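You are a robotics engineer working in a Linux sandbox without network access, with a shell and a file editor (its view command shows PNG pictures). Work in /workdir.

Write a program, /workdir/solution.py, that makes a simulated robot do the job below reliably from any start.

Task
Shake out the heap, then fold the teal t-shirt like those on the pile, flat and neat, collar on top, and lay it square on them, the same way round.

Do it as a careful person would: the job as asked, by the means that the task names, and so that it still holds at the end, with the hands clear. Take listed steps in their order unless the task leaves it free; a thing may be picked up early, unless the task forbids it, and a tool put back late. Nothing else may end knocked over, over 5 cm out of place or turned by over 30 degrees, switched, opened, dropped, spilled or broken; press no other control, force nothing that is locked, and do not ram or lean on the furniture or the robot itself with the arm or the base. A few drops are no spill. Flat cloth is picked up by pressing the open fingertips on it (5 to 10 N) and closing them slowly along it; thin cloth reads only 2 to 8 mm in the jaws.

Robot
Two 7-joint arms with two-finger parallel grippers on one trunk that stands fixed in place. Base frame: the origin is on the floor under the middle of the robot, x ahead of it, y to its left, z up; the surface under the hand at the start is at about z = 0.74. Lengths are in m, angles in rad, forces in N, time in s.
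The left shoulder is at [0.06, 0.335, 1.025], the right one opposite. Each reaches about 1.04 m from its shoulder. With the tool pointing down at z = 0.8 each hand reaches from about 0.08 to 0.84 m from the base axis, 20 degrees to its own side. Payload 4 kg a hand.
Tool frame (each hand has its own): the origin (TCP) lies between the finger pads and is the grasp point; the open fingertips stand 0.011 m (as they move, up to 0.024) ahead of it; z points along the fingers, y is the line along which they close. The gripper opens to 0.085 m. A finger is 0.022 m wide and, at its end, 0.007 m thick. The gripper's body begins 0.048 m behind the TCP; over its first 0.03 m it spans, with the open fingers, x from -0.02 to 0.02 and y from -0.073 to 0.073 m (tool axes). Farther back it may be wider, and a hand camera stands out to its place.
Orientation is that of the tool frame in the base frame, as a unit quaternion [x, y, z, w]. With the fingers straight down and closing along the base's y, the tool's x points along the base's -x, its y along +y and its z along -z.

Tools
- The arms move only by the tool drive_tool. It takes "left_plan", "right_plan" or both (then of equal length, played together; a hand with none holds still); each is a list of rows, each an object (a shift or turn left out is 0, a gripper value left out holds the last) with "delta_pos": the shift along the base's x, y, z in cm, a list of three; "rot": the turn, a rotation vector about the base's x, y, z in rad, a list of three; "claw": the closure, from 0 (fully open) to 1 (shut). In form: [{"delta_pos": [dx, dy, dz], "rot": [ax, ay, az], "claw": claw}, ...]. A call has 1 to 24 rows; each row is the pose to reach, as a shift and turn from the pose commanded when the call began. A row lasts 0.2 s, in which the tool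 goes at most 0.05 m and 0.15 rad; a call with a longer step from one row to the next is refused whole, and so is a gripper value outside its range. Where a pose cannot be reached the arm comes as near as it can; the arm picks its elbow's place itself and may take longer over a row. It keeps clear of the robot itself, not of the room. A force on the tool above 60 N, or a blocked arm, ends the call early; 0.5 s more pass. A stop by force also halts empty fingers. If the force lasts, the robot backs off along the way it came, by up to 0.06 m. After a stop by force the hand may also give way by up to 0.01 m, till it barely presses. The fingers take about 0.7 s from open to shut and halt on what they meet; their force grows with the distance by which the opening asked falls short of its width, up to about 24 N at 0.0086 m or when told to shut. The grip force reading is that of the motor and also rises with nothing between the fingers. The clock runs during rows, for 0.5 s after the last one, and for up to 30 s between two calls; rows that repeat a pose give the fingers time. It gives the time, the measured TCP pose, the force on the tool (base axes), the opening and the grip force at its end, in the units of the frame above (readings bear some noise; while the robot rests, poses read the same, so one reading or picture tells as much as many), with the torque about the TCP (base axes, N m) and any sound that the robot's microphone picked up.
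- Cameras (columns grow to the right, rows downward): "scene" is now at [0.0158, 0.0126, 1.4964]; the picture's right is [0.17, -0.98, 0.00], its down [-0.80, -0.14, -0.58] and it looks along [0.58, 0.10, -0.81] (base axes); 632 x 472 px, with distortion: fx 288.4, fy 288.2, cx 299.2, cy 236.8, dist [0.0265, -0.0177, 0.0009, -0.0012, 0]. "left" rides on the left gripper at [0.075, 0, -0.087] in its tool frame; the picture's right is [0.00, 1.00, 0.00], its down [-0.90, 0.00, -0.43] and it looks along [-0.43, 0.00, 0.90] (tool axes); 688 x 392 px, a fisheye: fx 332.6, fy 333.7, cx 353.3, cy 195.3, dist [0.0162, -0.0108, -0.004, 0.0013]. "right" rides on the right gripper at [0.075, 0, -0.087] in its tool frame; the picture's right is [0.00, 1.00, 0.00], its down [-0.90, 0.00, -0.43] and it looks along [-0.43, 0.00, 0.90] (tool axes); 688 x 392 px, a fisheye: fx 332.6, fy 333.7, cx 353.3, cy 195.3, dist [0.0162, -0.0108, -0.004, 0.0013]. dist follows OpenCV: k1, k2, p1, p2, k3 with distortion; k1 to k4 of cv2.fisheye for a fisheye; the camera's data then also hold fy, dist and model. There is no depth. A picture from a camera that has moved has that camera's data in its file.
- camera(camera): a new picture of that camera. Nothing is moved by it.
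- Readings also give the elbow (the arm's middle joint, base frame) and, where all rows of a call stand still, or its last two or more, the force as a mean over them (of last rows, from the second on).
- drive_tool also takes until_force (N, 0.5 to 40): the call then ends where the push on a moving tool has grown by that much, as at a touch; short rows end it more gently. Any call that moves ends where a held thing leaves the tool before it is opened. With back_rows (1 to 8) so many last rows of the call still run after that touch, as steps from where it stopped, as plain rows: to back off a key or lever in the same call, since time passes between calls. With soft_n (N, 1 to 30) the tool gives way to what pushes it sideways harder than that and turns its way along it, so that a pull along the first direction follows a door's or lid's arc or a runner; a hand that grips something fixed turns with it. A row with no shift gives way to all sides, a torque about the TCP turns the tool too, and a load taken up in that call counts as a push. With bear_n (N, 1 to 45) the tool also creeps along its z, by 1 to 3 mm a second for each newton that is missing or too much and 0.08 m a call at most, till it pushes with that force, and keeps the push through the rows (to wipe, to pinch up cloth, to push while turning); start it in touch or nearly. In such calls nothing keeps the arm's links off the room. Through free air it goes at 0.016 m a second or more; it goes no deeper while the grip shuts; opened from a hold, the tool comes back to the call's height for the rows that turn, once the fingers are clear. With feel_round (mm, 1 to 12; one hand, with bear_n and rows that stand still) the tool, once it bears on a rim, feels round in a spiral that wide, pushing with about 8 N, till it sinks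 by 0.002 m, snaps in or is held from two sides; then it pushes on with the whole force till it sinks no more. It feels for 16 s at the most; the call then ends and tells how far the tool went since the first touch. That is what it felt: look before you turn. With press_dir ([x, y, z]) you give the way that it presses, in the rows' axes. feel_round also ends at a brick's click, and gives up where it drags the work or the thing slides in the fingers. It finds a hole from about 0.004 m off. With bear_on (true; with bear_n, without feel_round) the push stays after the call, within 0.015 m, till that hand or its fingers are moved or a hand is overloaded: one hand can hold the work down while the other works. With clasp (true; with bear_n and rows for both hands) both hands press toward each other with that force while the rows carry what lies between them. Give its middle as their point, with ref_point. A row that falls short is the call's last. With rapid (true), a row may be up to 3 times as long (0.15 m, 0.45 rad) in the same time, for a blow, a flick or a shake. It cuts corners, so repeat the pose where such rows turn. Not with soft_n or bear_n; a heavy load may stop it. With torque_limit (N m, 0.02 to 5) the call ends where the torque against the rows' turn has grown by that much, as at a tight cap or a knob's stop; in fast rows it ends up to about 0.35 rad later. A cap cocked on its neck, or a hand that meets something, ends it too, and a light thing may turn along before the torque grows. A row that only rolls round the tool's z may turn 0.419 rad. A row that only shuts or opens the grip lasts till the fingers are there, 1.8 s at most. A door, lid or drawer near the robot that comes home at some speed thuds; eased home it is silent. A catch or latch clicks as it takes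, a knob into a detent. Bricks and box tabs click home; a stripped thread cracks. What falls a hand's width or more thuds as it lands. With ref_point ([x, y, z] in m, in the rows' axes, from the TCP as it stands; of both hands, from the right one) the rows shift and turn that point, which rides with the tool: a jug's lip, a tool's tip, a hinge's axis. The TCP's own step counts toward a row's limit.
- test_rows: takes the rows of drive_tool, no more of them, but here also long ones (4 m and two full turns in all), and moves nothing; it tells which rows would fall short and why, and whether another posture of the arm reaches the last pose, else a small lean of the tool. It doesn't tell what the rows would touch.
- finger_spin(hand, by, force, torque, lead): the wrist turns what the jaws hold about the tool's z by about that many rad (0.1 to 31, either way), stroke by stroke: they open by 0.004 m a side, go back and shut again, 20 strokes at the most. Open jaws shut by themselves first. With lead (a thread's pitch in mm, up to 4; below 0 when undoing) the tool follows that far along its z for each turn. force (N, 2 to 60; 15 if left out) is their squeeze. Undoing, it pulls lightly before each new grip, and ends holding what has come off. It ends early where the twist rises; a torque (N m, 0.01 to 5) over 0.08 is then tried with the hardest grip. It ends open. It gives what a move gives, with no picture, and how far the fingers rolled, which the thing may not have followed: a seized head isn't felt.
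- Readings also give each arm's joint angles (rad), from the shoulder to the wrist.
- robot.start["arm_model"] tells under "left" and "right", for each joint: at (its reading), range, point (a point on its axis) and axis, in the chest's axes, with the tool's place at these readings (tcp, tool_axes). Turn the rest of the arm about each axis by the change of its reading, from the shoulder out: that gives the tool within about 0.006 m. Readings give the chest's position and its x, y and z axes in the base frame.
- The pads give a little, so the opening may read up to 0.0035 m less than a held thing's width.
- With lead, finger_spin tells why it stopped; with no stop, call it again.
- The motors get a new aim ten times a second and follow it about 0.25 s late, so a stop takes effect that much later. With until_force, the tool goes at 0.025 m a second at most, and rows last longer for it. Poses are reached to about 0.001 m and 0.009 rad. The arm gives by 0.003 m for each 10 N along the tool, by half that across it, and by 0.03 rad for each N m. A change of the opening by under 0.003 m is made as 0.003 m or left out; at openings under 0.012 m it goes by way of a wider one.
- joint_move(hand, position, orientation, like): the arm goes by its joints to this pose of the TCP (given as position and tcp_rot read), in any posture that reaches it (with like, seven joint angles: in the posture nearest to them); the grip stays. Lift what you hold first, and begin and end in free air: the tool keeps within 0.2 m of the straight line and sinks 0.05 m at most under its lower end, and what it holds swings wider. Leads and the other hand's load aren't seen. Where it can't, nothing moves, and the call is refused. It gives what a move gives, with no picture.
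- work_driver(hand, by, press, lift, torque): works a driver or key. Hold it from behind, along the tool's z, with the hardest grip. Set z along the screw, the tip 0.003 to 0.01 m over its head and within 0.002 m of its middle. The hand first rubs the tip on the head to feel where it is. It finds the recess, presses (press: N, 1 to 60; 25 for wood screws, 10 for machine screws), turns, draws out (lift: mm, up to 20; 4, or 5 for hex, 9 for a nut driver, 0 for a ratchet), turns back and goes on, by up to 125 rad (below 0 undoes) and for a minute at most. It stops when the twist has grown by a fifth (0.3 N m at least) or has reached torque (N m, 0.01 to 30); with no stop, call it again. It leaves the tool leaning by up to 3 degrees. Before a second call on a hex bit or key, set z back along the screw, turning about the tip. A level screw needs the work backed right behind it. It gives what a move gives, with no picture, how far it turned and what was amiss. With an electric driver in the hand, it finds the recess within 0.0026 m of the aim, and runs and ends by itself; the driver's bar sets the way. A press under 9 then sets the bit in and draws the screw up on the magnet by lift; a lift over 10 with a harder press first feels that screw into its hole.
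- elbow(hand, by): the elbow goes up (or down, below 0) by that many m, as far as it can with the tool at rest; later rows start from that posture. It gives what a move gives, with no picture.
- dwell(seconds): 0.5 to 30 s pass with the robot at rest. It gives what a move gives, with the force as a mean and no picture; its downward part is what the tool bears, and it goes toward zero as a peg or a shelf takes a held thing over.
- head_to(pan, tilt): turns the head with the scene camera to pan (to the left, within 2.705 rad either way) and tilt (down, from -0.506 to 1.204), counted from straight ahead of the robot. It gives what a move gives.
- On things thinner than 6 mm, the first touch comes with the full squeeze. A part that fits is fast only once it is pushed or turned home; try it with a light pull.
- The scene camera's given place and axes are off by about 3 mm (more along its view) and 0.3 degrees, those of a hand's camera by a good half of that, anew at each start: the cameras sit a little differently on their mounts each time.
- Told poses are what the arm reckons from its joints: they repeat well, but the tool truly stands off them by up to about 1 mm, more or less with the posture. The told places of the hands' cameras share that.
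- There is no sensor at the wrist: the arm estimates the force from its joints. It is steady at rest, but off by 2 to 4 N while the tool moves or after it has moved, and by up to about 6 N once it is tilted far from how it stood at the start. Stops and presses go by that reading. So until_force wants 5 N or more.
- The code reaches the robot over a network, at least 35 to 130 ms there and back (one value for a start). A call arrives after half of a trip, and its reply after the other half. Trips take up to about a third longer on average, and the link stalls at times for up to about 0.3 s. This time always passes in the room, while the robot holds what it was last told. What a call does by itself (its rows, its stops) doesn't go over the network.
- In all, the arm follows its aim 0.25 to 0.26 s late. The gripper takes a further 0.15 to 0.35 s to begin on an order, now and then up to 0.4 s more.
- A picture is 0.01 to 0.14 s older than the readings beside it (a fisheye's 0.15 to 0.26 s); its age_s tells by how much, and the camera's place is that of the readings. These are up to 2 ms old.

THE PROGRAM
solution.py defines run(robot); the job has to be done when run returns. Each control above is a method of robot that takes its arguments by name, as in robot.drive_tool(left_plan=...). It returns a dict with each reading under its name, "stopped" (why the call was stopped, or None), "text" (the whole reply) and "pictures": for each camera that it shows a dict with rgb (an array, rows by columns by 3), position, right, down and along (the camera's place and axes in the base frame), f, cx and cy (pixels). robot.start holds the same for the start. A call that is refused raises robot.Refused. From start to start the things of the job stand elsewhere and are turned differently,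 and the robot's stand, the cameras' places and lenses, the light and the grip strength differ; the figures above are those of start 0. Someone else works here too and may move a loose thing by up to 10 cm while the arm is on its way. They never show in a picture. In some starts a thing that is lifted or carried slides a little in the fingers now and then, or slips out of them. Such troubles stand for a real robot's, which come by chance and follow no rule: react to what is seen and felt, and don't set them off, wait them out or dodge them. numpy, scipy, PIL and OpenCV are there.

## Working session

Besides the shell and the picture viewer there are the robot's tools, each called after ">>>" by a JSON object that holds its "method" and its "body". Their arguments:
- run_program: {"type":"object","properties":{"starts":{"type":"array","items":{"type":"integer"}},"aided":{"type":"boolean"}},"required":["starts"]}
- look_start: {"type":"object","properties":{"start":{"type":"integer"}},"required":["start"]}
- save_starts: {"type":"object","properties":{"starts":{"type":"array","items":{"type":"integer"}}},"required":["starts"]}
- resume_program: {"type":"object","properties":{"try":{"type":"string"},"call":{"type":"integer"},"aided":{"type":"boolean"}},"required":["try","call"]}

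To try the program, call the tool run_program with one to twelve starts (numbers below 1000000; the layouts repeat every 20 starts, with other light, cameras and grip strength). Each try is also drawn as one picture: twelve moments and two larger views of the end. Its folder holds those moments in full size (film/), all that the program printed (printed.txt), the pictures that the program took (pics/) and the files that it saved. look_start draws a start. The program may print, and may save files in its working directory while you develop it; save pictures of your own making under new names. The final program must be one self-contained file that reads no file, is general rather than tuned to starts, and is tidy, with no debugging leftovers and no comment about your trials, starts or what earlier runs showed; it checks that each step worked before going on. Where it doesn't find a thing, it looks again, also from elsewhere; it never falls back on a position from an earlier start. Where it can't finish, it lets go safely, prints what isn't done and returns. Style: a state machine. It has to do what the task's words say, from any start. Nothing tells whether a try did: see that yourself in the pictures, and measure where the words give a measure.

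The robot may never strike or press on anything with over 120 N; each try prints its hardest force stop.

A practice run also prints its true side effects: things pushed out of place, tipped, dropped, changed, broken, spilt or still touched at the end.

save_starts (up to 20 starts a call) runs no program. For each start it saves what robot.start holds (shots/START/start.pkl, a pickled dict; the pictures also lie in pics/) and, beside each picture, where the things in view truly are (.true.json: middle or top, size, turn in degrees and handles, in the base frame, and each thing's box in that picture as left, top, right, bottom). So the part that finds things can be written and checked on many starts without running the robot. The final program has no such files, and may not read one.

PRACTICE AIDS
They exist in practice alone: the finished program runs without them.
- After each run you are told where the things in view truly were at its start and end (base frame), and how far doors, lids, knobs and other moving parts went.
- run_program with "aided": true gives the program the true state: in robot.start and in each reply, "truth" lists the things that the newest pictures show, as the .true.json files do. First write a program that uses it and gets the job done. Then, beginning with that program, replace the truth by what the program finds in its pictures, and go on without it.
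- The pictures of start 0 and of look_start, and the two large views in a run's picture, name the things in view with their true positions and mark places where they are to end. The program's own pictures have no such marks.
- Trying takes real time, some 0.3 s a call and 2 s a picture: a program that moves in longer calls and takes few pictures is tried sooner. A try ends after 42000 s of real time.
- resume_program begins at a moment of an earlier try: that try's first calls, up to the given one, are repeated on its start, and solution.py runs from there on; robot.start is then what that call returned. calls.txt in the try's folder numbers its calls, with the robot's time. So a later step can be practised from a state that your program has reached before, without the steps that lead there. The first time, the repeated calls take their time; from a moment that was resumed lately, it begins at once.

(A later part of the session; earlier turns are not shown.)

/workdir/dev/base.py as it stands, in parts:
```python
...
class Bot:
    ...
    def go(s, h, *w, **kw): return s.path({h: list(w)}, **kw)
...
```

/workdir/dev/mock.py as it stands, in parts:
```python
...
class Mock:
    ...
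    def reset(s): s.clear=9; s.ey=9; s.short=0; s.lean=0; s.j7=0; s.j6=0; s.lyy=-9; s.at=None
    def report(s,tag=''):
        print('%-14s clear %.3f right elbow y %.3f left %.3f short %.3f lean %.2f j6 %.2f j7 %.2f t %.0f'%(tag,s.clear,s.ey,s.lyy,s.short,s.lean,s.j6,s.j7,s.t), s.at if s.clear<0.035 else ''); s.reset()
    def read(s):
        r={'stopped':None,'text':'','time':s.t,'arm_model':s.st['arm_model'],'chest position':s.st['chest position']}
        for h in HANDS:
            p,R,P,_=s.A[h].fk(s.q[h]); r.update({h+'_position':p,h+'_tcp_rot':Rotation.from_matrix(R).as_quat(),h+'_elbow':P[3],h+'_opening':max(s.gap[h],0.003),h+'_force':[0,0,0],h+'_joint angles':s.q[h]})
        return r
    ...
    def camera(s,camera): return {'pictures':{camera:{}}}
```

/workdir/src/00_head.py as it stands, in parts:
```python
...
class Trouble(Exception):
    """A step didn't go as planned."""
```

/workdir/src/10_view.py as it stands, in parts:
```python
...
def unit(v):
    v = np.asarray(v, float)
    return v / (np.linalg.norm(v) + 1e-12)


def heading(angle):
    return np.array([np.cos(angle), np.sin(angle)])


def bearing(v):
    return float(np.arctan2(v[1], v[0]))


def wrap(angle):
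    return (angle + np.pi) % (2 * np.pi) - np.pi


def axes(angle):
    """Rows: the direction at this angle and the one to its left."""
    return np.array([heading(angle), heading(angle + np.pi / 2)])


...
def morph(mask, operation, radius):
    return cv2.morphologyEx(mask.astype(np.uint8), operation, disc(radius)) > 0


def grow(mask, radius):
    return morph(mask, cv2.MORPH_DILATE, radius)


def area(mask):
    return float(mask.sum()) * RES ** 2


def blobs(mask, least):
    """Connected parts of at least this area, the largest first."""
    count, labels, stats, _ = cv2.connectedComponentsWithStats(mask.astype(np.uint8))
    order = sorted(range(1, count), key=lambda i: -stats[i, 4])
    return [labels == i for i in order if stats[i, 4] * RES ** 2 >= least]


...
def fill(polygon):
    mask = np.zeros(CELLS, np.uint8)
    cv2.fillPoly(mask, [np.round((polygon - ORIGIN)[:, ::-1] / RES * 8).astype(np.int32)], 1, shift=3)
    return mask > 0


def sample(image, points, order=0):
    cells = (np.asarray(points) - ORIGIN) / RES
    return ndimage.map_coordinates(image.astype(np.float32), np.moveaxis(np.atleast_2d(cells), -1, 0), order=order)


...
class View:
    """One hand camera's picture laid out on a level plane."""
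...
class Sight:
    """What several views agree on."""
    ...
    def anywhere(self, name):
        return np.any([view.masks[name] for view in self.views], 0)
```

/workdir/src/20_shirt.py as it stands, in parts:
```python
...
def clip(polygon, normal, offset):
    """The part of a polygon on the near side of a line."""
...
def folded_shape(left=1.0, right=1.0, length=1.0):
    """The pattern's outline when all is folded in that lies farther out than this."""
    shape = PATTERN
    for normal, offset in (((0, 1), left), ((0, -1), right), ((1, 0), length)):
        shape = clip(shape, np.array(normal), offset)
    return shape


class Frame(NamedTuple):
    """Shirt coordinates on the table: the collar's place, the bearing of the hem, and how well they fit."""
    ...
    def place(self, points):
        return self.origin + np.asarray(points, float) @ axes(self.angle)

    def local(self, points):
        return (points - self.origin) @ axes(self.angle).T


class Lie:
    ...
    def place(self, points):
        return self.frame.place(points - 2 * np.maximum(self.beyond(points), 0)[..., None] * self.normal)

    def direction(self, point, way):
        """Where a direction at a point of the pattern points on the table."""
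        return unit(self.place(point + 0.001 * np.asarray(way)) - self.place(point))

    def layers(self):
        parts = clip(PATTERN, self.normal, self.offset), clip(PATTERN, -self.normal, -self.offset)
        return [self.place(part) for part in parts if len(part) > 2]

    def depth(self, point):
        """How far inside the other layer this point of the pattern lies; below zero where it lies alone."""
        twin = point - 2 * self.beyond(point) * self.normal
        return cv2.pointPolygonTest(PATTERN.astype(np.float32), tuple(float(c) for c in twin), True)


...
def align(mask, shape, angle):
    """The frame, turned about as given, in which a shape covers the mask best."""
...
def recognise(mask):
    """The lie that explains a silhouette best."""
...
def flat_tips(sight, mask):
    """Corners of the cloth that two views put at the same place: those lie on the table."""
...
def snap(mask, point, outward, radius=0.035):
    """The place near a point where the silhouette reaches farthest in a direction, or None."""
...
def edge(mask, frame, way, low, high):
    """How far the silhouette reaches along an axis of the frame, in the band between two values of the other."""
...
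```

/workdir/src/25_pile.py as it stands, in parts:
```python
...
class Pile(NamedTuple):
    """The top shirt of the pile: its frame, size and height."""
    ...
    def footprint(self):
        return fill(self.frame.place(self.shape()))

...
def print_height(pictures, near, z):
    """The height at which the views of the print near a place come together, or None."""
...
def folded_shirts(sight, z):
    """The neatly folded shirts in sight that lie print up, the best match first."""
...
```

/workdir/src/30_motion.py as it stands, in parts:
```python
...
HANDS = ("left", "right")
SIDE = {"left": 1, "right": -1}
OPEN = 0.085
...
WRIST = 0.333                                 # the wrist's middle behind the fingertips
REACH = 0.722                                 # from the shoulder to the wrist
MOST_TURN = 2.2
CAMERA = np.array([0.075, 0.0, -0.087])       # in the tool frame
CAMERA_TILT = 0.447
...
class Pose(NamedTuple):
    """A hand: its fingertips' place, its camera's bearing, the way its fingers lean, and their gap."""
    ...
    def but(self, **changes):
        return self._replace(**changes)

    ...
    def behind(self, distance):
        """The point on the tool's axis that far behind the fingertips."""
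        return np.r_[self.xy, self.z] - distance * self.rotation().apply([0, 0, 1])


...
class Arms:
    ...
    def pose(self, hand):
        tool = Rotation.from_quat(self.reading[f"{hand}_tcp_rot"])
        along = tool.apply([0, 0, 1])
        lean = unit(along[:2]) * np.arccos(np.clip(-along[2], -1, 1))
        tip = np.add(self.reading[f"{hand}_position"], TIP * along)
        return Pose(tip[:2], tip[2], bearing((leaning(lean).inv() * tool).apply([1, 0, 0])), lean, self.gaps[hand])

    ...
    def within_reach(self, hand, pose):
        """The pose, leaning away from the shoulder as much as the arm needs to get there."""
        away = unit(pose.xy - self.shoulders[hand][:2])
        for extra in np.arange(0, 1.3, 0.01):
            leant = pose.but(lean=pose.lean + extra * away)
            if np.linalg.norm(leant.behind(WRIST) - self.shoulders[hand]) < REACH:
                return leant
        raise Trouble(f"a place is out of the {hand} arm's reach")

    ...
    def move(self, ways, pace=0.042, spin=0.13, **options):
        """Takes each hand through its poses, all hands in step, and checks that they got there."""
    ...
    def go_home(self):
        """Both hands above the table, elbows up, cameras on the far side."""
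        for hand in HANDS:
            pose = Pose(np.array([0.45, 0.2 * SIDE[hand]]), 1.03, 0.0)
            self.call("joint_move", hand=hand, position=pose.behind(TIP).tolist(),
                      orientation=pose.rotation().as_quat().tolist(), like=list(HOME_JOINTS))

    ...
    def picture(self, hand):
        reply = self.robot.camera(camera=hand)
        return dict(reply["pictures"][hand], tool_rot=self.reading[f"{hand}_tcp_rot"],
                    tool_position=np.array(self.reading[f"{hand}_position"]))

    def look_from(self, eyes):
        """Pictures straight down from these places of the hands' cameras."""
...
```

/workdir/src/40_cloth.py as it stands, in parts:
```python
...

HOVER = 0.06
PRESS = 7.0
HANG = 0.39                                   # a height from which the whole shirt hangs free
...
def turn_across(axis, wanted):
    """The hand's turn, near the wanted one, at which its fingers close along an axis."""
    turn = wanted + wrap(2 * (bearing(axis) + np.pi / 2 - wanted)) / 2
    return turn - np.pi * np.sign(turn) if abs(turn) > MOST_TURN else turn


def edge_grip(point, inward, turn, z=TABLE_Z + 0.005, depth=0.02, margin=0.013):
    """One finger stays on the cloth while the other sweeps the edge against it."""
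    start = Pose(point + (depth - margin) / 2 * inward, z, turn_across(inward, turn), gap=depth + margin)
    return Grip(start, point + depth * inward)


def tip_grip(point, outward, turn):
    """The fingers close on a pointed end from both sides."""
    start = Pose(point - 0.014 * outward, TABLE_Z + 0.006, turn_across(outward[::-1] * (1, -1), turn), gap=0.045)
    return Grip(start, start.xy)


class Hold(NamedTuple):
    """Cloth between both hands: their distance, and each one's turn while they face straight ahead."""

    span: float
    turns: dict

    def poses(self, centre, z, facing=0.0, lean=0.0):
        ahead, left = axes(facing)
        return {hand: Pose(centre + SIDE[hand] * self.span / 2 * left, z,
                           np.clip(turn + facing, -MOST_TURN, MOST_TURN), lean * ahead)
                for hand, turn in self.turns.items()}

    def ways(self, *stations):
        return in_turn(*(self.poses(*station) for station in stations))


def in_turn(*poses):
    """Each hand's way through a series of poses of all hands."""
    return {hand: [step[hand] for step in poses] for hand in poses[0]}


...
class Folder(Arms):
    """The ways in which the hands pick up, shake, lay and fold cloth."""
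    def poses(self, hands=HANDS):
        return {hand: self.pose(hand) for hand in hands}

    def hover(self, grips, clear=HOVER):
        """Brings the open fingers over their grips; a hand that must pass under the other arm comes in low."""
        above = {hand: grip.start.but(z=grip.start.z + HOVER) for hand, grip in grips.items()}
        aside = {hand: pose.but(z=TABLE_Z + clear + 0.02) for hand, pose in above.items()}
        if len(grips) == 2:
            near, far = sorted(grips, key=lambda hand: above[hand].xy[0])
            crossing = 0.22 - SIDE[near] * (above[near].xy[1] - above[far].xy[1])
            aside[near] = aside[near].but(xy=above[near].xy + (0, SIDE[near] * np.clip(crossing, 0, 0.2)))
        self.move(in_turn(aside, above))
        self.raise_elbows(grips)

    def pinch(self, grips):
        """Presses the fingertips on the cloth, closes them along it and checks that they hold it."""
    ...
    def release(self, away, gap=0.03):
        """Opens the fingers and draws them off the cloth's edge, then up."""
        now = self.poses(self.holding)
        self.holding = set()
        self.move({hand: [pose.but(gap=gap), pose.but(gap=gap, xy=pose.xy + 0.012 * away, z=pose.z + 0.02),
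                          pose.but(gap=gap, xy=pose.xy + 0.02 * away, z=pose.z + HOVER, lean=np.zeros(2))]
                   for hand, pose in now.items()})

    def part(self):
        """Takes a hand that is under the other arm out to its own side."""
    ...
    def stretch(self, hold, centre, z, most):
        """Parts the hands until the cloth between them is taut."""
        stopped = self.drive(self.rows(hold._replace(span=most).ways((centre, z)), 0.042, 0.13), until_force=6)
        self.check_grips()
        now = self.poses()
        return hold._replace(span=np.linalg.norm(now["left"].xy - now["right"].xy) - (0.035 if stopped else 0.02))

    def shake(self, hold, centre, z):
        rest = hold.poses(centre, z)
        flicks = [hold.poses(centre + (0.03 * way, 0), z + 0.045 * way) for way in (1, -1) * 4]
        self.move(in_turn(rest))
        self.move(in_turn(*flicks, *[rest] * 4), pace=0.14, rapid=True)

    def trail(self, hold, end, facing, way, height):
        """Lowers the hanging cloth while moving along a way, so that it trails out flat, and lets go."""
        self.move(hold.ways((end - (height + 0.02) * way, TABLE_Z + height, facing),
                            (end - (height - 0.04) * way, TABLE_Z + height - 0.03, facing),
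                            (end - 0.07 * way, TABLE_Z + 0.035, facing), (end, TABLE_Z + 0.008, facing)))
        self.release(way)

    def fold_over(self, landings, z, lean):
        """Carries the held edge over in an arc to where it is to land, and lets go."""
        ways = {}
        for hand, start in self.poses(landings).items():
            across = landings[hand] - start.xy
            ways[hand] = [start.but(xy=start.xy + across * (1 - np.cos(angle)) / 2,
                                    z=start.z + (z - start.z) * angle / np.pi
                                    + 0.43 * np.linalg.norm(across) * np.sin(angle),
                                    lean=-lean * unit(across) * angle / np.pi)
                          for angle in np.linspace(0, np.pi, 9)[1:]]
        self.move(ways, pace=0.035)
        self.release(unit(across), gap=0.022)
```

```bash
cd /workdir && python3 - <<'E'
s=open('src/30_motion.py').read()
s=s.replace('''MOST_TURN = 2.2
''','''MOST_TURN = 2.7                               # of the hand against the arm's direction
''')
s=s.replace('''        """The pose, leaning away from the shoulder as much as the arm needs to get there."""
        away = unit(pose.xy - self.shoulders[hand][:2])
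        for extra in np.arange(0, 1.3, 0.01):
            leant = pose.but(lean=pose.lean + extra * away)
            if np.linalg.norm(leant.behind(WRIST) - self.shoulders[hand]) < REACH:
                return leant
''','''        """The pose, turned no farther than the wrist can and leaning as much as the arm needs to get there."""
        away = unit(pose.xy - self.shoulders[hand][:2])
        for extra in np.arange(0, 1.3, 0.01):
            leant = pose.but(lean=pose.lean + extra * away)
            arm = leant.behind(WRIST) - self.shoulders[hand]
            if np.linalg.norm(arm) < REACH:
                return leant.but(turn=np.clip(pose.turn, bearing(arm) - MOST_TURN, bearing(arm) + MOST_TURN))
''')
open('src/30_motion.py','w').write(s)
s=open('src/40_cloth.py').read()
s=s.replace('''    turn = wanted + wrap(2 * (bearing(axis) + np.pi / 2 - wanted)) / 2
    return turn - np.pi * np.sign(turn) if abs(turn) > MOST_TURN else turn
''','''    return wanted + wrap(2 * (bearing(axis) + np.pi / 2 - wanted)) / 2
''')
s=s.replace('''        return {hand: Pose(centre + SIDE[hand] * self.span / 2 * left, z,
                           np.clip(turn + facing, -MOST_TURN, MOST_TURN), lean * ahead)
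''','''        return {hand: Pose(centre + SIDE[hand] * self.span / 2 * left, z, turn + facing, lean * ahead)
''')
s=s.replace('HOVER = 0.06','HOVER = 0.04').replace("def hover(self, grips, clear=HOVER):","def hover(self, grips, clear=0.07):").replace('TABLE_Z + clear + 0.02','TABLE_Z + clear')
a=s.index('    def trail('); b=s.index('    def fold_over(')
s=s[:a]+'''    def trail(self, hold, end, facing, way, height, run, z=TABLE_Z, lean=0.0):
        """Draws the hanging cloth along a way while lowering it, so that it trails out flat, and lets go."""
        self.move(hold.ways((end - (run - 0.06) * way, z + height - 0.02, facing, lean),
                            (end - 0.06 * way, z + 0.04, facing), (end, z + 0.008, facing)))
        self.release(way)

'''+s[b:]
open('src/40_cloth.py','w').write(s)
E
cat > src/50_job.py <<'E'
# ---------------------------------------------------------------- the job

EYE_Z = TABLE_Z + 0.5
WORK_MIDDLE = np.array([0.48, 0.09])
HANDY = Frame(np.array([0.29, 0.0]), np.radians(20))   # a lie at which the two arms keep out of each other's way


class State(enum.Enum):
    SURVEY = enum.auto()
    EXAMINE = enum.auto()
    SHAKE_OUT = enum.auto()
    LAY_OUT = enum.auto()
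    FOLD_SIDE = enum.auto()
    FOLD_HEM = enum.auto()
    STACK = enum.auto()
    CHECK = enum.auto()
    RECOVER = enum.auto()
    DONE = enum.auto()


def folding_place(free):
    """The frame nearest to the handy one in which the flat shirt has room all round."""
    room = ndimage.distance_transform_edt(free) * RES
    rim = np.linspace(PATTERN, np.roll(PATTERN, 1, 0), 8).reshape(-1, 2)
    wanted = np.where(rim[:, 0] < 0.05, 0.028, 0.045)

    def cost(frame):
        cramped = np.maximum(wanted - sample(room, frame.place(rim), 1), 0).max()
        return 4 * cramped + np.linalg.norm(frame.origin - HANDY.origin) + 0.3 * abs(frame.angle - HANDY.angle)

    shifts = np.arange(-0.06, 0.061, 0.01)
    return min((Frame(HANDY.origin + shift, HANDY.angle + turn) for shift in itertools.product(shifts, shifts)
                for turn in (-0.1, -0.05, 0, 0.05, 0.1)), key=cost)


class Job:
    def __init__(self, robot):
        self.arms = Folder(robot)
        self.pile = self.place = None
        self.sight = self.mask = self.lie = self.frame = None
        self.shaken = False
        self.folded = {}

    # ------------------------------------------------------------ looking

    def look_over(self, x, y):
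        self.arms.part()
        return self.arms.look_from({hand: np.array([x, y + 0.13 * SIDE[hand], EYE_Z]) for hand in HANDS})

    def see_shirt(self, pictures, z=TABLE_Z + 0.004):
        """Finds the shirt in the pictures and tells whether all of it is in view."""
        self.sight = Sight(pictures, z)
        parts = blobs(self.sight.cloth & ~grow(self.pile.footprint(), 0.016), 0.008)
        self.mask = ndimage.binary_fill_holes(parts[0]) if parts else None
        return bool(parts) and not (grow(self.mask, 0.006) & ~self.sight.seen).any()

    def find_shirt(self, z=TABLE_Z + 0.004):
        pictures = []
        for x, y in ((0.45, 0.08), (0.65, 0.06), (0.38, 0.2)):
            pictures += self.look_over(x, y)
            if self.see_shirt(pictures, z):
                return
        if self.mask is None:
            raise Trouble("the shirt is nowhere to be seen")

    def look_at_pile(self, middle):
        return self.arms.look_from({"right": np.r_[middle - (0.02, 0), TABLE_Z + 0.38]})

    def unmoved(self, hand):
        """Whether the shirt near this hand still lies as it was last seen."""
        view = View(self.arms.picture(hand), TABLE_Z + 0.004)
        return True

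    def grasp(self, grips, clear=0.07):
        self.arms.hover(grips, clear)
        self.arms.pinch(grips)

    # ------------------------------------------------------------ states

    def survey(self):
        """Finds the pile, the heap and a place to fold."""
        self.arms.go_home()
        pictures = self.look_over(0.44, 0.03) + self.look_over(0.66, 0.0)
        piles = folded_shirts(Sight(pictures, TABLE_Z + 0.035), TABLE_Z + 0.035)
        if not piles:
            raise Trouble("the pile is nowhere to be seen")
        close = self.look_at_pile(piles[0].middle())
        top = print_height(pictures + close, piles[0].middle(), piles[0].top)
        self.pile = folded_shirts(Sight(close, top), top)[0]
        self.see_shirt(pictures)
        bare = morph(self.sight.anywhere("bare"), cv2.MORPH_OPEN, 0.01)
        self.place = folding_place((bare | grow(self.mask, 0.02)) & ~self.pile.footprint())
        return State.SHAKE_OUT

    def examine(self):
        """Looks how the shirt lies and picks the next step."""
        self.find_shirt()
        self.folded = {}
        self.lie = recognise(self.mask)
        if not self.shaken or self.lie.match < 0.85:
            return State.SHAKE_OUT
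        self.frame = align(self.mask, PATTERN, self.place.angle)
        if self.ready_to_fold():
            return State.FOLD_SIDE
        if all(self.lie.depth(corner) < 0.005 for corner in HEM_CORNERS):
            return State.LAY_OUT
        return State.SHAKE_OUT

    def ready_to_fold(self):
        frame = self.frame
        in_place = (np.linalg.norm(frame.origin - self.place.origin) < 0.04
                    and abs(wrap(frame.angle - self.place.angle)) < 0.15)
        if frame.match < 0.88 or not in_place or area(self.sight.anywhere("orange") & self.mask) > 0.0003:
            return False
        length = edge(self.mask, frame, (1, 0), -0.1, 0.1) + edge(self.mask, frame, (-1, 0), -0.06, 0.06)
        return length > 0.355

    def shake_out(self):
        """Lifts the shirt by two far ends, pulls it taut, shakes it and trails it onto the table."""
        tips = [tip[:2] for tip in flat_tips(self.sight, self.mask)]
        pairs = [(left, right) for left, right in itertools.permutations(tips, 2)
                 if np.linalg.norm(left[0] - right[0]) > 0.13 and left[0][1] >= right[0][1]]
        if not pairs:
            raise Trouble("the heap shows no two ends to take it by")
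        pair = dict(zip(HANDS, max(pairs, key=lambda pair: np.linalg.norm(pair[0][0] - pair[1][0]))))
        self.grasp({hand: tip_grip(*tip, 0.9 * SIDE[hand]) for hand, tip in pair.items()}, clear=0.15)
        now = self.arms.poses()
        hold = Hold(np.linalg.norm(now["left"].xy - now["right"].xy), {hand: SIDE[hand] * np.pi / 2 for hand in HANDS})
        top = TABLE_Z + HANG
        self.arms.move(in_turn({hand: pose.but(z=pose.z + 0.05) for hand, pose in now.items()},
                               hold.poses(WORK_MIDDLE, top)))
        hold = self.arms.stretch(hold, WORK_MIDDLE, top, most=0.49)
        self.arms.shake(hold, WORK_MIDDLE, top)
        self.shaken = True
        self.trail_sideways(hold)
        return State.EXAMINE

    def trail_sideways(self, hold):
        """Lays the shirt down across the robot's front, where either hand can take either end of it."""
        end, way = np.array([max(0.28 + hold.span / 2, 0.46), 0.26]), np.array([0.0, 1.0])
        start = end - 0.40 * way
        self.arms.move(hold.ways(*((start + (WORK_MIDDLE - start) * (1 - share), TABLE_Z + HANG - 0.03 * share,
                                    -share * np.pi / 2) for share in np.linspace(0, 1, 5)[1:])))
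        self.arms.trail(hold, end, -np.pi / 2, way, HANG - 0.03, 0.40)

    def lay_out(self):
        """Takes the hem by its corners and lays the shirt out face down, collar toward the robot."""
        ends = []
        for corner in HEM_CORNERS:
            down, out = (self.lie.direction(corner, way) for way in ((1, 0), (0, np.sign(corner[1]))))
            point = snap(self.mask, self.lie.place(corner), down + out)
            if point is None:
                raise Trouble("a corner of the hem is hidden")
            ends.append((point, down, out))
        if face_up(self.sight, self.mask, self.lie):
            ends.reverse()
        right_way = abs(wrap(bearing(ends[0][0] - ends[1][0]) - np.pi / 2)) < np.radians(110)
        if not right_way:
            ends.reverse()
        facing = wrap(bearing(ends[0][0] - ends[1][0]) - np.pi / 2)
        grips, turns = {}, {}
        for hand, (point, down, out) in zip(HANDS, ends):
            grips[hand] = edge_grip(point - 0.009 * out, -down, np.clip(0.5 * SIDE[hand], facing - 9, facing + 9) if abs(facing) < 0.7 else 0.0)
            turns[hand] = SIDE[hand] * np.sign(heading(grips[hand].start.turn) @ out) * np.pi / 2
        self.grasp(grips)
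        hold, top = Hold(0.27, turns), TABLE_Z + HANG
        now = self.arms.poses()
        middle = (now["left"].xy + now["right"].xy) / 2
        goal = self.place.angle if right_way else 0.0
        self.arms.move(hold.ways((middle, TABLE_Z + 0.08, facing), (middle, TABLE_Z + 0.18, (facing + goal) / 2),
                                 (WORK_MIDDLE, top, goal)))
        if not right_way:
            self.trail_sideways(hold)
            return State.EXAMINE
        way, end = heading(goal), self.place.place((LENGTH - 0.016, 0))
        run = (end[0] - 0.205) / way[0]
        self.arms.move(hold.ways((end - (run - 0.1) * way, top, goal, -0.15), (end - run * way, top, goal, -0.25)))
        self.arms.move(hold.ways((end - run * way, TABLE_Z + 0.34, goal, -0.25)))
        self.arms.trail(hold, end, goal, way, 0.34, run, lean=-0.2)
        return State.EXAMINE

    def fold_side(self):
        """Folds one side in, by its sleeve and its corner of the hem."""
        side = -1 if self.folded else 1
        frame, half = self.frame, self.pile.width / 2 + 0.004
        down, out = axes(frame.angle) * [[1], [side]]
        hem = edge(self.mask, frame, (1, 0), *sorted((0.09 * side, 0.13 * side)))
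        corner = frame.place((hem - 0.012, side * edge(self.mask, frame, (0, side), hem - 0.035, hem - 0.01)))
        sleeve = snap(self.mask, frame.place((0.1, 0.2 * side)), out, 0.06)
        grips = {"left": edge_grip(corner, -out, 0.0), "right": edge_grip(sleeve - 0.003 * out, -out, 0.0)}
        self.grasp(grips)
        self.arms.fold_over({hand: frame.place(frame.local(grip.end) * (1, -1) + (0, side * (2 * half + 0.002)))
                             for hand, grip in grips.items()}, TABLE_Z + 0.014, lean=0.3)
        self.folded[side] = half
        self.find_shirt(TABLE_Z + 0.006)
        self.frame = align(self.mask, folded_shape(self.folded.get(1, 1), self.folded.get(-1, 1)), frame.angle)
        if self.frame.match < 0.88:
            raise Trouble("a side didn't fold as it should")
        return State.FOLD_HEM if len(self.folded) == 2 else State.FOLD_SIDE

    def fold_hem(self):
        """Folds the hem up to the shoulders."""
        frame, length = self.frame, self.pile.length + 0.006
        hem = edge(self.mask, frame, (1, 0), -0.07, 0.07)
        grips = {hand: edge_grip(frame.place((hem, 0.068 * SIDE[hand])), -heading(frame.angle),
                                 SIDE[hand] * np.pi / 2, z=TABLE_Z + 0.012) for hand in HANDS}
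        self.grasp(grips)
        self.arms.fold_over({hand: frame.place(frame.local(grip.end) * (-1, 1) + (2 * length + 0.004, 0))
                             for hand, grip in grips.items()}, TABLE_Z + 0.022, lean=0.0)
        self.find_shirt(TABLE_Z + 0.012)
        self.frame = align(self.mask, folded_shape(self.folded[1], self.folded[-1], length), frame.angle)
        if self.frame.match < 0.85:
            raise Trouble("the hem didn't fold as it should")
        return State.STACK

    def stack(self):
        return State.DONE

    def run(self, state=State.SURVEY):
        while state is not State.DONE:
            state = getattr(self, state.name.lower())()


def run(robot):
    Job(robot).run()
E
cat > dev/tail.py <<'E'


# ================================================================ development tail
import os, re, time, pickle, traceback
np.set_printoptions(precision=3, suppress=True, linewidth=220)
T0 = time.time()
def log(*a):
    with open('log.txt', 'a') as f: print(*a, file=f)
def startno():
    return int(re.search(r'start(\d+)', os.getcwd()).group(1))
class Spy:
    def __init__(s, robot): s.r = robot; s.start = robot.start; s.Refused = robot.Refused; s.n = 0; s.tr = None
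    def __getattr__(s, name):
        def call(**kw):
            rep = getattr(s.r, name)(**kw)
            if name != 'camera':
                s.n += 1
                who = [f.name for f in traceback.extract_stack() if f.name not in ('call', 'drive', 'move', '<module>')][-1]
                log('#%d %s/%s t=%.1f' % (s.n, who, name[:5], rep['time']), *['%s p%s F%s o%.4f g%.0f ey%.2f j7 %.1f' % (h[0].upper(), np.array(rep[h+'_position']), np.round(rep[h+'_force']), rep[h+'_opening'], rep[h+'_gripper_force'], rep[h+'_elbow'][1], rep[h+'_joint angles'][6]) for h in HANDS], 'real %.0f' % (time.time() - T0))
                if rep['stopped']: log('   !! stopped', rep['stopped'][:150])
                for l in rep['text'].split('\n'):
                    if any(k in l for k in ('short', 'leant', 'sound', 'heard', 'posture')): log('   !!', l[:200])
            for t in rep.get('truth', []) or []:
                if isinstance(t, dict) and t['name'].startswith('teal'):
                    line = '    truth %s neck %s top %s open %s' % (t['own_corners'], t['neck'], t['top_z'], t['lies_open'])
                    if line != s.tr: log(line); s.tr = line
            return rep
        return call
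def snapshot(job, tag):
    if job.sight is None: return
    job.count = getattr(job, 'count', 0) + 1
    keep = {k: getattr(job, k) for k in ('pile', 'place', 'frame', 'shaken', 'folded')}
    log('== %s' % tag, keep, 'lie', None if job.lie is None else (job.lie.values, round(job.lie.match, 3)))
    pickle.dump({'pictures': job.sight.pictures, 'mask': job.mask, 'frame': None if job.frame is None else tuple(job.frame), 'lie': None if job.lie is None else job.lie.values, 'tag': tag,
                 'pile': (tuple(job.pile.frame), *job.pile[1:]), 'place': tuple(job.place)}, open('s%02d.pkl' % job.count, 'wb'))
def traced(name):
    inner = getattr(Job, name)
    def outer(self):
        try:
            return inner(self)
        except Trouble as e:
            log('TROUBLE in', name, e); raise
        finally:
            snapshot(self, 'after ' + name)
    setattr(Job, name, outer)
def trace():
    for st in State:
        if hasattr(Job, st.name.lower()): traced(st.name.lower())
def watch(*names):
    for name in names:
        def wrap_(inner):
            def outer(self, *a, **k):
                out = inner(self, *a, **k); self.robot.camera(camera='scene'); return out
            return outer
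        setattr(Folder, name, wrap_(getattr(Folder, name)))
E
cat > dev/x1.py <<'E'
def stack(self):
    n = startno(); variant = {5: 'V1', 19: 'V1', 10: 'V2', 6: 'V2', 0: 'V4', 16: 'V4'}[n]; log('variant', variant)
    fr, pile, arms = self.frame, self.pile, self.arms
    d = heading(fr.angle); facing = wrap(pile.frame.angle - np.pi); way = heading(facing)
    L = edge(self.mask, fr, (1, 0), -0.05, 0.05); c0 = -edge(self.mask, fr, (-1, 0), -0.06, 0.06)
    log('package', c0, L, edge(self.mask, fr, (0, 1), 0.05, 0.15), edge(self.mask, fr, (0, -1), 0.05, 0.15))
    if variant == 'V1':
        grips = {h: edge_grip(fr.place((0.008, 0.062 * SIDE[h])), d, SIDE[h] * np.pi / 2, z=TABLE_Z + 0.02, depth=0.032) for h in HANDS}
        hold = Hold(0.124, {h: SIDE[h] * np.pi / 2 for h in HANDS})
    elif variant == 'V2':
        grips = {'right': edge_grip(fr.place((0.01, 0)), d, np.pi / 2, z=TABLE_Z + 0.02, depth=0.032)}
        hold = Hold(0.0, {'right': np.pi / 2})
        arms.move({'left': [arms.pose('left').but(xy=np.array([0.42, 0.3]))]})
    else:
        grips = {h: edge_grip(fr.place((L, 0.062 * SIDE[h])), -d, SIDE[h] * np.pi / 2, z=TABLE_Z + 0.02, depth=0.025) for h in HANDS}
        hold = Hold(0.124, {h: SIDE[h] * np.pi / 2 for h in HANDS})
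    self.grasp(grips, 0.09); arms.picture('right')
    if variant != 'V4':
        arms.move(hold.ways((fr.place((0.06, 0)), TABLE_Z + 0.10, fr.angle), (fr.place((0.14, 0)), TABLE_Z + 0.25, fr.angle))); arms.robot.camera(camera='scene')
        end = pile.frame.place((0.035, 0)); run_ = pile.length
        arms.move(hold.ways((end - run_ * way, TABLE_Z + 0.25, facing), (end - run_ * way, pile.top + 0.16, facing))); arms.robot.camera(camera='scene')
        arms.trail(hold, end, facing, way, 0.15, run_, z=pile.top + 0.008)
    else:
        arms.move(hold.ways((fr.place((0.14, 0)), TABLE_Z + 0.10, fr.angle), (fr.place((0.10, 0)), TABLE_Z + 0.26, fr.angle))); arms.robot.camera(camera='scene')
        end = pile.frame.place((pile.length - 0.02, 0)); run_ = pile.length + 0.01
        arms.move(hold.ways((pile.middle(), TABLE_Z + 0.26, facing), (end + run_ * way, TABLE_Z + 0.26, facing), (end + run_ * way, pile.top + 0.16, facing))); arms.robot.camera(camera='scene')
        arms.trail(hold, end, facing, -way, 0.15, run_, z=pile.top + 0.008)
    if variant != 'V2':
        arms.move({'left': [Pose(np.array([0.5, 0.1]), 1.0, 0.0, gap=OPEN)]})
    self.sight = Sight(self.look_at_pile(pile.middle()), pile.top + 0.02)
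    arms.look_from({'right': np.r_[pile.middle() + (-0.12, 0.12), TABLE_Z + 0.3]})
    return State.DONE
Job.stack = stack
def run(robot):
    trace(); watch('stretch', 'shake')
    job = Job(Spy(robot)); state = State.SURVEY
    try:
        for _ in range(12):
            state = getattr(job, state.name.lower())()
            if state is State.DONE: break
    except Exception:
        log(traceback.format_exc())
E
cat > /tmp/m2.py <<'E'
exec(open('/workdir/dev/mock.py').read())
import json,types
T=json.load(open('/workdir/dev/piles.json'))
def fake(job,mask):
    job.mask=mask
def mk():
    m=Mock(); j=Job(m); j.arms.go_home(); j.look_over(0.45,0.08); j.place=HANDY; m.reset()
    j.pile=Pile(Frame(np.array([0.7,-0.29]),np.pi),0.166,0.188,0.781); return m,j
for nm,tips in (('A',[([0.491,0.118],1.95),([0.59,-0.067],-1.59)]),('B',[([0.513,0.13],1.54),([0.613,-0.056],-0.92)])):
    m,j=mk(); flat_tips=lambda s,k:[(np.array(p),heading(a),1) for p,a in tips]
    for n in ('hover','pinch','stretch','shake','trail'):
        def w(n=n,f=getattr(j.arms,n)):
            def g(*a,**k):
                m.report(' pre '+n); r=f(*a,**k); m.report(n); return r
            return g
        setattr(j.arms,n,w())
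    print(nm); j.shake_out(); j.look_over(0.45,0.08); m.report('look')
    j.lie=Lie(0.51,0.26-0.09,-np.pi/2,np.pi,0.09); j.mask=np.any([fill(p) for p in j.lie.layers()],0); print(j.lie.place(HEM_CORNERS))
    face_up=lambda *a:nm=='A'
    j.lay_out(); j.look_over(0.45,0.08); m.report('look')
    j.frame=HANDY; j.mask=fill(HANDY.place(PATTERN))
    def fs(z=0):
        j.look_over(0.45,0.08); m.report('fold+look'); j.mask=fill(HANDY.place(folded_shape(j.folded.get(1,1),j.folded.get(-1,1),getattr(j,'L',1))))
    j.find_shirt=fs
    if nm=='B':
        j.fold_side(); j.fold_side(); j.L=0.194; j.fold_hem()
E
python3 /tmp/m2.py | grep -v 'clear 9'
```

```text
A
hover          clear 0.083 right elbow y -0.294 left 0.351 short 0.000 lean 0.42 j6 1.26 j7 2.34 t 22 
pinch          clear 0.084 right elbow y -0.162 left 0.190 short 0.000 lean 0.00 j6 0.98 j7 2.34 t 27 
 pre stretch   clear 0.078 right elbow y -0.189 left 0.286 short 0.000 lean 0.00 j6 1.86 j7 2.35 t 29 
stretch        clear 0.161 right elbow y -0.267 left 0.326 short 0.000 lean 0.00 j6 1.80 j7 2.13 t 31 
shake          clear 0.370 right elbow y -0.273 left 0.326 short 0.000 lean 0.00 j6 1.93 j7 1.97 t 34 
 pre trail     clear 0.174 right elbow y -0.360 left 0.316 short 0.000 lean 0.65 j6 1.80 j7 2.70 t 38 
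trail          clear -0.057 right elbow y -0.336 left 0.317 short 0.000 lean 0.59 j6 1.50 j7 2.77 t 42 ((0, 1), array([0.75, 0.28, 0.81]), array([0.28, 0.28, 0.81]))
look           clear -0.022 right elbow y -0.305 left 0.350 short 0.000 lean 0.45 j6 1.34 j7 2.73 t 47 ((0, 1), array([0.75, 0.28, 0.81]), array([0.28, 0.24, 0.81]))
[[ 0.656 -0.018]
 [ 0.364 -0.018]]
hover          clear 0.075 right elbow y -0.288 left 0.347 short 0.000 lean 0.40 j6 1.29 j7 0.97 t 50 
pinch          clear 0.080 right elbow y -0.187 left 0.155 short 0.000 lean 0.00 j6 1.21 j7 0.97 t 55 
 pre trail     clear 0.068 right elbow y -0.324 left 0.343 short 0.000 lean 0.25 j6 1.91 j7 1.88 t 61 
trail          clear 0.122 right elbow y -0.311 left 0.351 short 0.000 lean 0.22 j6 1.64 j7 1.85 t 66 
look           clear 0.105 right elbow y -0.303 left 0.347 short 0.000 lean 0.45 j6 1.28 j7 1.63 t 69 
B
hover          clear 0.085 right elbow y -0.291 left 0.349 short 0.000 lean 0.41 j6 1.30 j7 1.91 t 21 
pinch          clear 0.085 right elbow y -0.173 left 0.199 short 0.000 lean 0.00 j6 1.02 j7 1.91 t 26 
 pre stretch   clear 0.079 right elbow y -0.187 left 0.280 short 0.000 lean 0.00 j6 1.86 j7 2.18 t 29 
stretch        clear 0.162 right elbow y -0.264 left 0.320 short 0.000 lean 0.00 j6 1.80 j7 2.12 t 30 
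shake          clear 0.370 right elbow y -0.271 left 0.321 short 0.000 lean 0.00 j6 1.93 j7 1.96 t 34 
 pre trail     clear 0.171 right elbow y -0.361 left 0.309 short 0.000 lean 0.65 j6 1.81 j7 2.71 t 37 
trail          clear -0.062 right elbow y -0.336 left 0.309 short 0.000 lean 0.59 j6 1.50 j7 2.75 t 42 ((0, 1), array([0.75, 0.28, 0.81]), array([0.28, 0.28, 0.81]))
look           clear -0.027 right elbow y -0.303 left 0.355 short 0.000 lean 0.45 j6 1.34 j7 2.71 t 46 ((0, 1), array([0.75, 0.28, 0.81]), array([0.28, 0.24, 0.81]))
[[ 0.656 -0.018]
 [ 0.364 -0.018]]
hover          clear 0.068 right elbow y -0.310 left 0.341 short 0.000 lean 0.41 j6 1.34 j7 0.98 t 50 
pinch          clear 0.072 right elbow y -0.162 left 0.166 short 0.000 lean 0.00 j6 1.25 j7 0.91 t 55 
 pre trail     clear 0.060 right elbow y -0.337 left 0.365 short 0.000 lean 0.25 j6 1.93 j7 2.69 t 62 
trail          clear 0.122 right elbow y -0.335 left 0.356 short 0.000 lean 0.22 j6 1.63 j7 2.63 t 66 
look           clear 0.105 right elbow y -0.301 left 0.353 short 0.000 lean 0.45 j6 1.35 j7 1.82 t 70 
hover          clear 0.032 right elbow y -0.292 left 0.343 short 0.000 lean 0.40 j6 1.16 j7 0.99 t 74 ((0, 1), array([0.59, 0.26, 0.81]), array([0.31, 0.24, 0.81]))
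pinch          clear 0.038 right elbow y -0.036 left 0.295 short 0.000 lean 0.00 j6 1.05 j7 0.96 t 78 
fold+look      clear 0.038 right elbow y -0.301 left 0.359 short 0.000 lean 0.45 j6 1.33 j7 1.00 t 86 
hover          clear 0.108 right elbow y -0.303 left 0.340 short 0.000 lean 0.41 j6 1.47 j7 0.92 t 89 
pinch          clear 0.124 right elbow y -0.252 left 0.155 short 0.000 lean 0.00 j6 1.40 j7 0.85 t 94 
fold+look      clear 0.069 right elbow y -0.297 left 0.356 short 0.000 lean 0.45 j6 1.28 j7 0.98 t 103 
hover          clear 0.041 right elbow y -0.282 left 0.348 short 0.000 lean 0.42 j6 1.44 j7 1.99 t 108 
pinch          clear 0.039 right elbow y -0.106 left 0.215 short 0.000 lean 0.04 j6 1.38 j7 1.99 t 112 
fold+look      clear 0.036 right elbow y -0.296 left 0.380 short 0.000 lean 0.45 j6 1.43 j7 2.51 t 121 
```

```bash
cd /workdir && python3 - <<'E'
s=open('src/40_cloth.py').read()
s=s.replace('''    turns: dict

    def poses(self, centre, z, facing=0.0, lean=0.0):
        ahead, left = axes(facing)
        return {hand: Pose(centre + SIDE[hand] * self.span / 2 * left, z, turn + facing, lean * ahead)
                for hand, turn in self.turns.items()}
''','''    turns: dict

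    def poses(self, centre, z, facing=0.0, leans=(0.0, 0.0)):
        """The leans, left and right, are toward the way the hands face."""
        ahead, left = axes(facing)
        return {hand: Pose(centre + SIDE[hand] * self.span / 2 * left, z, turn + facing,
                           leans[HANDS.index(hand)] * ahead) for hand, turn in self.turns.items()}
''')
a=s.index('    def trail('); b=s.index('    def fold_over(')
s=s[:a]+'''    def trail(self, hold, end, facing, way, height, run, z=TABLE_Z, first=(0, 0), last=(0, 0)):
        """Draws the hanging cloth along a way while lowering it, so that it trails out flat, and lets go."""
        self.move(hold.ways((end - (run - 0.06) * way, z + height - 0.02, facing, first),
                            (end - 0.06 * way, z + 0.04, facing, last), (end, z + 0.008, facing, last)))
        self.release(way)

'''+s[b:]
s=s.replace("z=pose.z + HOVER, lean=np.zeros(2))]","z=pose.z + HOVER + 0.01)]")
open('src/40_cloth.py','w').write(s)
s=open('src/50_job.py').read()
s=s.replace("0.46), 0.26])","0.46), 0.24])").replace("HANG - 0.03, 0.40)","HANG - 0.03, 0.40, last=(0, -0.45))")
s=s.replace("top, goal, -0.15), (end - run * way, top, goal, -0.25)))","top, goal, (-0.15, -0.15)),\n                                 (end - run * way, top, goal, (-0.25, -0.25))))").replace("TABLE_Z + 0.34, goal, -0.25)))","TABLE_Z + 0.34, goal, (-0.25, -0.25))))").replace("run, lean=-0.2)","run, first=(-0.2, -0.2))")
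s=s.replace("np.clip(0.5 * SIDE[hand], facing - 9, facing + 9) if abs(facing) < 0.7 else 0.0","0.5 * SIDE[hand] if abs(facing) < 0.7 else 0.0")
open('src/50_job.py','w').write(s)
E
python3 /tmp/m2.py | grep -v 'clear 9' | grep -E '^(A|B|trail|look| pre trail)' | head -9
cat > /tmp/m3.py <<'E'
exec(open('/workdir/dev/mock.py').read())
import json
T=json.load(open('/workdir/dev/piles.json'))
log=lambda *a:None
src=open('/workdir/dev/x1.py').read(); src=src[:src.index('def run(')].replace("{5: 'V1', 19: 'V1', 10: 'V2', 6: 'V2', 0: 'V4', 16: 'V4'}[n]","VAR"); exec(src); startno=lambda:0
Sight=lambda *a:None
for VAR in ('V1','V2','V4'):
  for st in ('5','19','10','6','0','16','17','1','14','18'):
    m=Mock(); j=Job(m); j.arms.go_home(); j.look_over(0.45,0.08); j.place=HANDY; m.reset()
    x,y,a=T[st]; j.pile=Pile(Frame(np.array([x,y])+0.094*heading(a),a+np.pi),0.166,0.188,0.781)
    j.frame=HANDY; j.mask=fill(HANDY.place(folded_shape(0.087,0.087,0.194)))
    try: j.stack()
    except Trouble as e: print(e)
    m.report(VAR+' '+st)
E
python3 /tmp/m3.py
```

```text
A
 pre trail     clear 0.182 right elbow y -0.365 left 0.316 short 0.000 lean 0.69 j6 1.81 j7 2.71 t 38 
trail          clear 0.089 right elbow y -0.346 left 0.306 short 0.000 lean 0.63 j6 1.50 j7 2.70 t 42 
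look           clear 0.103 right elbow y -0.297 left 0.350 short 0.000 lean 0.45 j6 1.37 j7 2.52 t 47 
 pre trail     clear 0.050 right elbow y -0.319 left 0.343 short 0.000 lean 0.25 j6 1.91 j7 1.86 t 61 
trail          clear 0.122 right elbow y -0.302 left 0.351 short 0.000 lean 0.22 j6 1.64 j7 1.81 t 66 
look           clear 0.105 right elbow y -0.295 left 0.347 short 0.000 lean 0.45 j6 1.29 j7 1.53 t 69 
B
 pre trail     clear 0.179 right elbow y -0.367 left 0.308 short 0.000 lean 0.69 j6 1.81 j7 2.72 t 37 
V1 5           clear 0.023 right elbow y -0.376 left 0.356 short 0.000 lean 0.45 j6 1.68 j7 2.86 t 42 ((1, 1), array([ 0.47, -0.2 ,  0.96]), array([ 0.49, -0.32,  0.96]))
V1 19          clear 0.024 right elbow y -0.451 left 0.356 short 0.000 lean 0.45 j6 1.48 j7 2.86 t 42 ((1, 1), array([0.29, 0.06, 0.78]), array([ 0.33, -0.05,  0.78]))
V1 10          clear 0.024 right elbow y -0.448 left 0.356 short 0.000 lean 0.45 j6 1.49 j7 2.86 t 43 ((1, 1), array([0.29, 0.06, 0.78]), array([ 0.33, -0.05,  0.78]))
V1 6           clear 0.024 right elbow y -0.396 left 0.356 short 0.000 lean 0.45 j6 1.52 j7 2.86 t 42 ((1, 1), array([0.29, 0.06, 0.78]), array([ 0.33, -0.05,  0.78]))
V1 0           clear 0.024 right elbow y -0.411 left 0.356 short 0.000 lean 0.46 j6 1.59 j7 2.86 t 42 ((1, 1), array([0.29, 0.06, 0.78]), array([ 0.33, -0.05,  0.78]))
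V1 16          clear 0.024 right elbow y -0.454 left 0.356 short 0.000 lean 0.45 j6 1.43 j7 2.86 t 42 ((1, 1), array([0.29, 0.06, 0.78]), array([ 0.33, -0.05,  0.78]))
V1 17          clear 0.024 right elbow y -0.451 left 0.356 short 0.000 lean 0.75 j6 1.55 j7 2.86 t 43 ((1, 1), array([0.29, 0.06, 0.78]), array([ 0.33, -0.05,  0.78]))
V1 1           clear 0.024 right elbow y -0.429 left 0.356 short 0.000 lean 0.73 j6 1.44 j7 2.86 t 43 ((1, 1), array([0.29, 0.06, 0.78]), array([ 0.33, -0.05,  0.78]))
V1 14          clear 0.024 right elbow y -0.437 left 0.356 short 0.000 lean 0.73 j6 1.48 j7 2.86 t 43 ((1, 1), array([0.29, 0.06, 0.78]), array([ 0.33, -0.05,  0.78]))
V1 18          clear 0.020 right elbow y -0.420 left 0.356 short 0.000 lean 0.56 j6 1.67 j7 2.86 t 43 ((2, 2), array([ 0.47, -0.02,  1.01]), array([ 0.46, -0.14,  1.01]))
V2 5           clear 0.090 right elbow y -0.335 left 0.367 short 0.000 lean 0.45 j6 1.38 j7 1.49 t 41 
V2 19          clear 0.090 right elbow y -0.367 left 0.367 short 0.000 lean 0.45 j6 1.38 j7 2.04 t 42 
V2 10          clear 0.090 right elbow y -0.362 left 0.367 short 0.000 lean 0.45 j6 1.38 j7 1.89 t 42 
V2 6           clear 0.090 right elbow y -0.355 left 0.367 short 0.000 lean 0.45 j6 1.49 j7 1.86 t 42 
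V2 0           clear 0.090 right elbow y -0.335 left 0.367 short 0.000 lean 0.45 j6 1.38 j7 1.39 t 41 
V2 16          clear 0.090 right elbow y -0.375 left 0.367 short 0.000 lean 0.45 j6 1.38 j7 2.04 t 42 
V2 17          clear 0.090 right elbow y -0.349 left 0.367 short 0.000 lean 0.45 j6 1.52 j7 1.42 t 41 
V2 1           clear 0.090 right elbow y -0.355 left 0.367 short 0.000 lean 0.45 j6 1.43 j7 1.60 t 42 
V2 14          clear 0.090 right elbow y -0.338 left 0.367 short 0.000 lean 0.45 j6 1.54 j7 1.20 t 41 
V2 18          clear 0.090 right elbow y -0.333 left 0.367 short 0.000 lean 0.45 j6 1.38 j7 1.00 t 40 
V4 5           clear 0.023 right elbow y -0.371 left 0.352 short 0.000 lean 0.50 j6 1.69 j7 2.55 t 43 ((1, 1), array([ 0.51, -0.19,  0.87]), array([ 0.52, -0.32,  0.87]))
V4 19          clear 0.024 right elbow y -0.433 left 0.352 short 0.000 lean 0.45 j6 1.68 j7 2.66 t 42 ((1, 1), array([0.36, 0.09, 1.02]), array([ 0.41, -0.02,  1.02]))
V4 10          clear 0.024 right elbow y -0.435 left 0.352 short 0.000 lean 0.48 j6 1.66 j7 2.66 t 42 ((1, 1), array([0.36, 0.09, 1.02]), array([ 0.41, -0.02,  1.02]))
V4 6           clear 0.024 right elbow y -0.380 left 0.352 short 0.000 lean 0.48 j6 1.72 j7 2.66 t 43 ((1, 1), array([0.36, 0.09, 1.02]), array([ 0.41, -0.02,  1.02]))
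V4 0           clear 0.024 right elbow y -0.415 left 0.352 short 0.000 lean 0.69 j6 1.69 j7 2.55 t 43 ((1, 1), array([0.36, 0.09, 1.02]), array([ 0.41, -0.02,  1.02]))
V4 16          clear 0.024 right elbow y -0.436 left 0.352 short 0.000 lean 0.49 j6 1.62 j7 2.66 t 42 ((1, 1), array([0.36, 0.09, 1.02]), array([ 0.41, -0.02,  1.02]))
V4 17          clear 0.024 right elbow y -0.454 left 0.352 short 0.000 lean 0.99 j6 1.67 j7 2.55 t 43 ((1, 1), array([0.36, 0.09, 1.02]), array([ 0.41, -0.02,  1.02]))
V4 1           clear 0.024 right elbow y -0.425 left 0.352 short 0.000 lean 0.96 j6 1.66 j7 2.55 t 43 ((1, 1), array([0.36, 0.09, 1.02]), array([ 0.41, -0.02,  1.02]))
V4 14          clear 0.024 right elbow y -0.451 left 0.352 short 0.000 lean 0.99 j6 1.60 j7 2.55 t 43 ((1, 1), array([0.36, 0.09, 1.02]), array([ 0.41, -0.02,  1.02]))
V4 18          clear 0.024 right elbow y -0.442 left 0.352 short 0.000 lean 0.82 j6 1.75 j7 2.55 t 43 ((1, 1), array([0.36, 0.09, 1.02]), array([ 0.41, -0.02,  1.02]))
```

```bash
cd /workdir && sed -i "s/{5: 'V1', 19: 'V1', 10: 'V2', 6: 'V2', 0: 'V4', 16: 'V4'}/{5: 'V1', 6: 'V1', 10: 'V2', 19: 'V2', 0: 'V4', 15: 'V4'}/" dev/x1.py && cat src/*.py dev/tail.py dev/x1.py > solution.py && python3 -c "import solution"
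```

```text
(no output)
```

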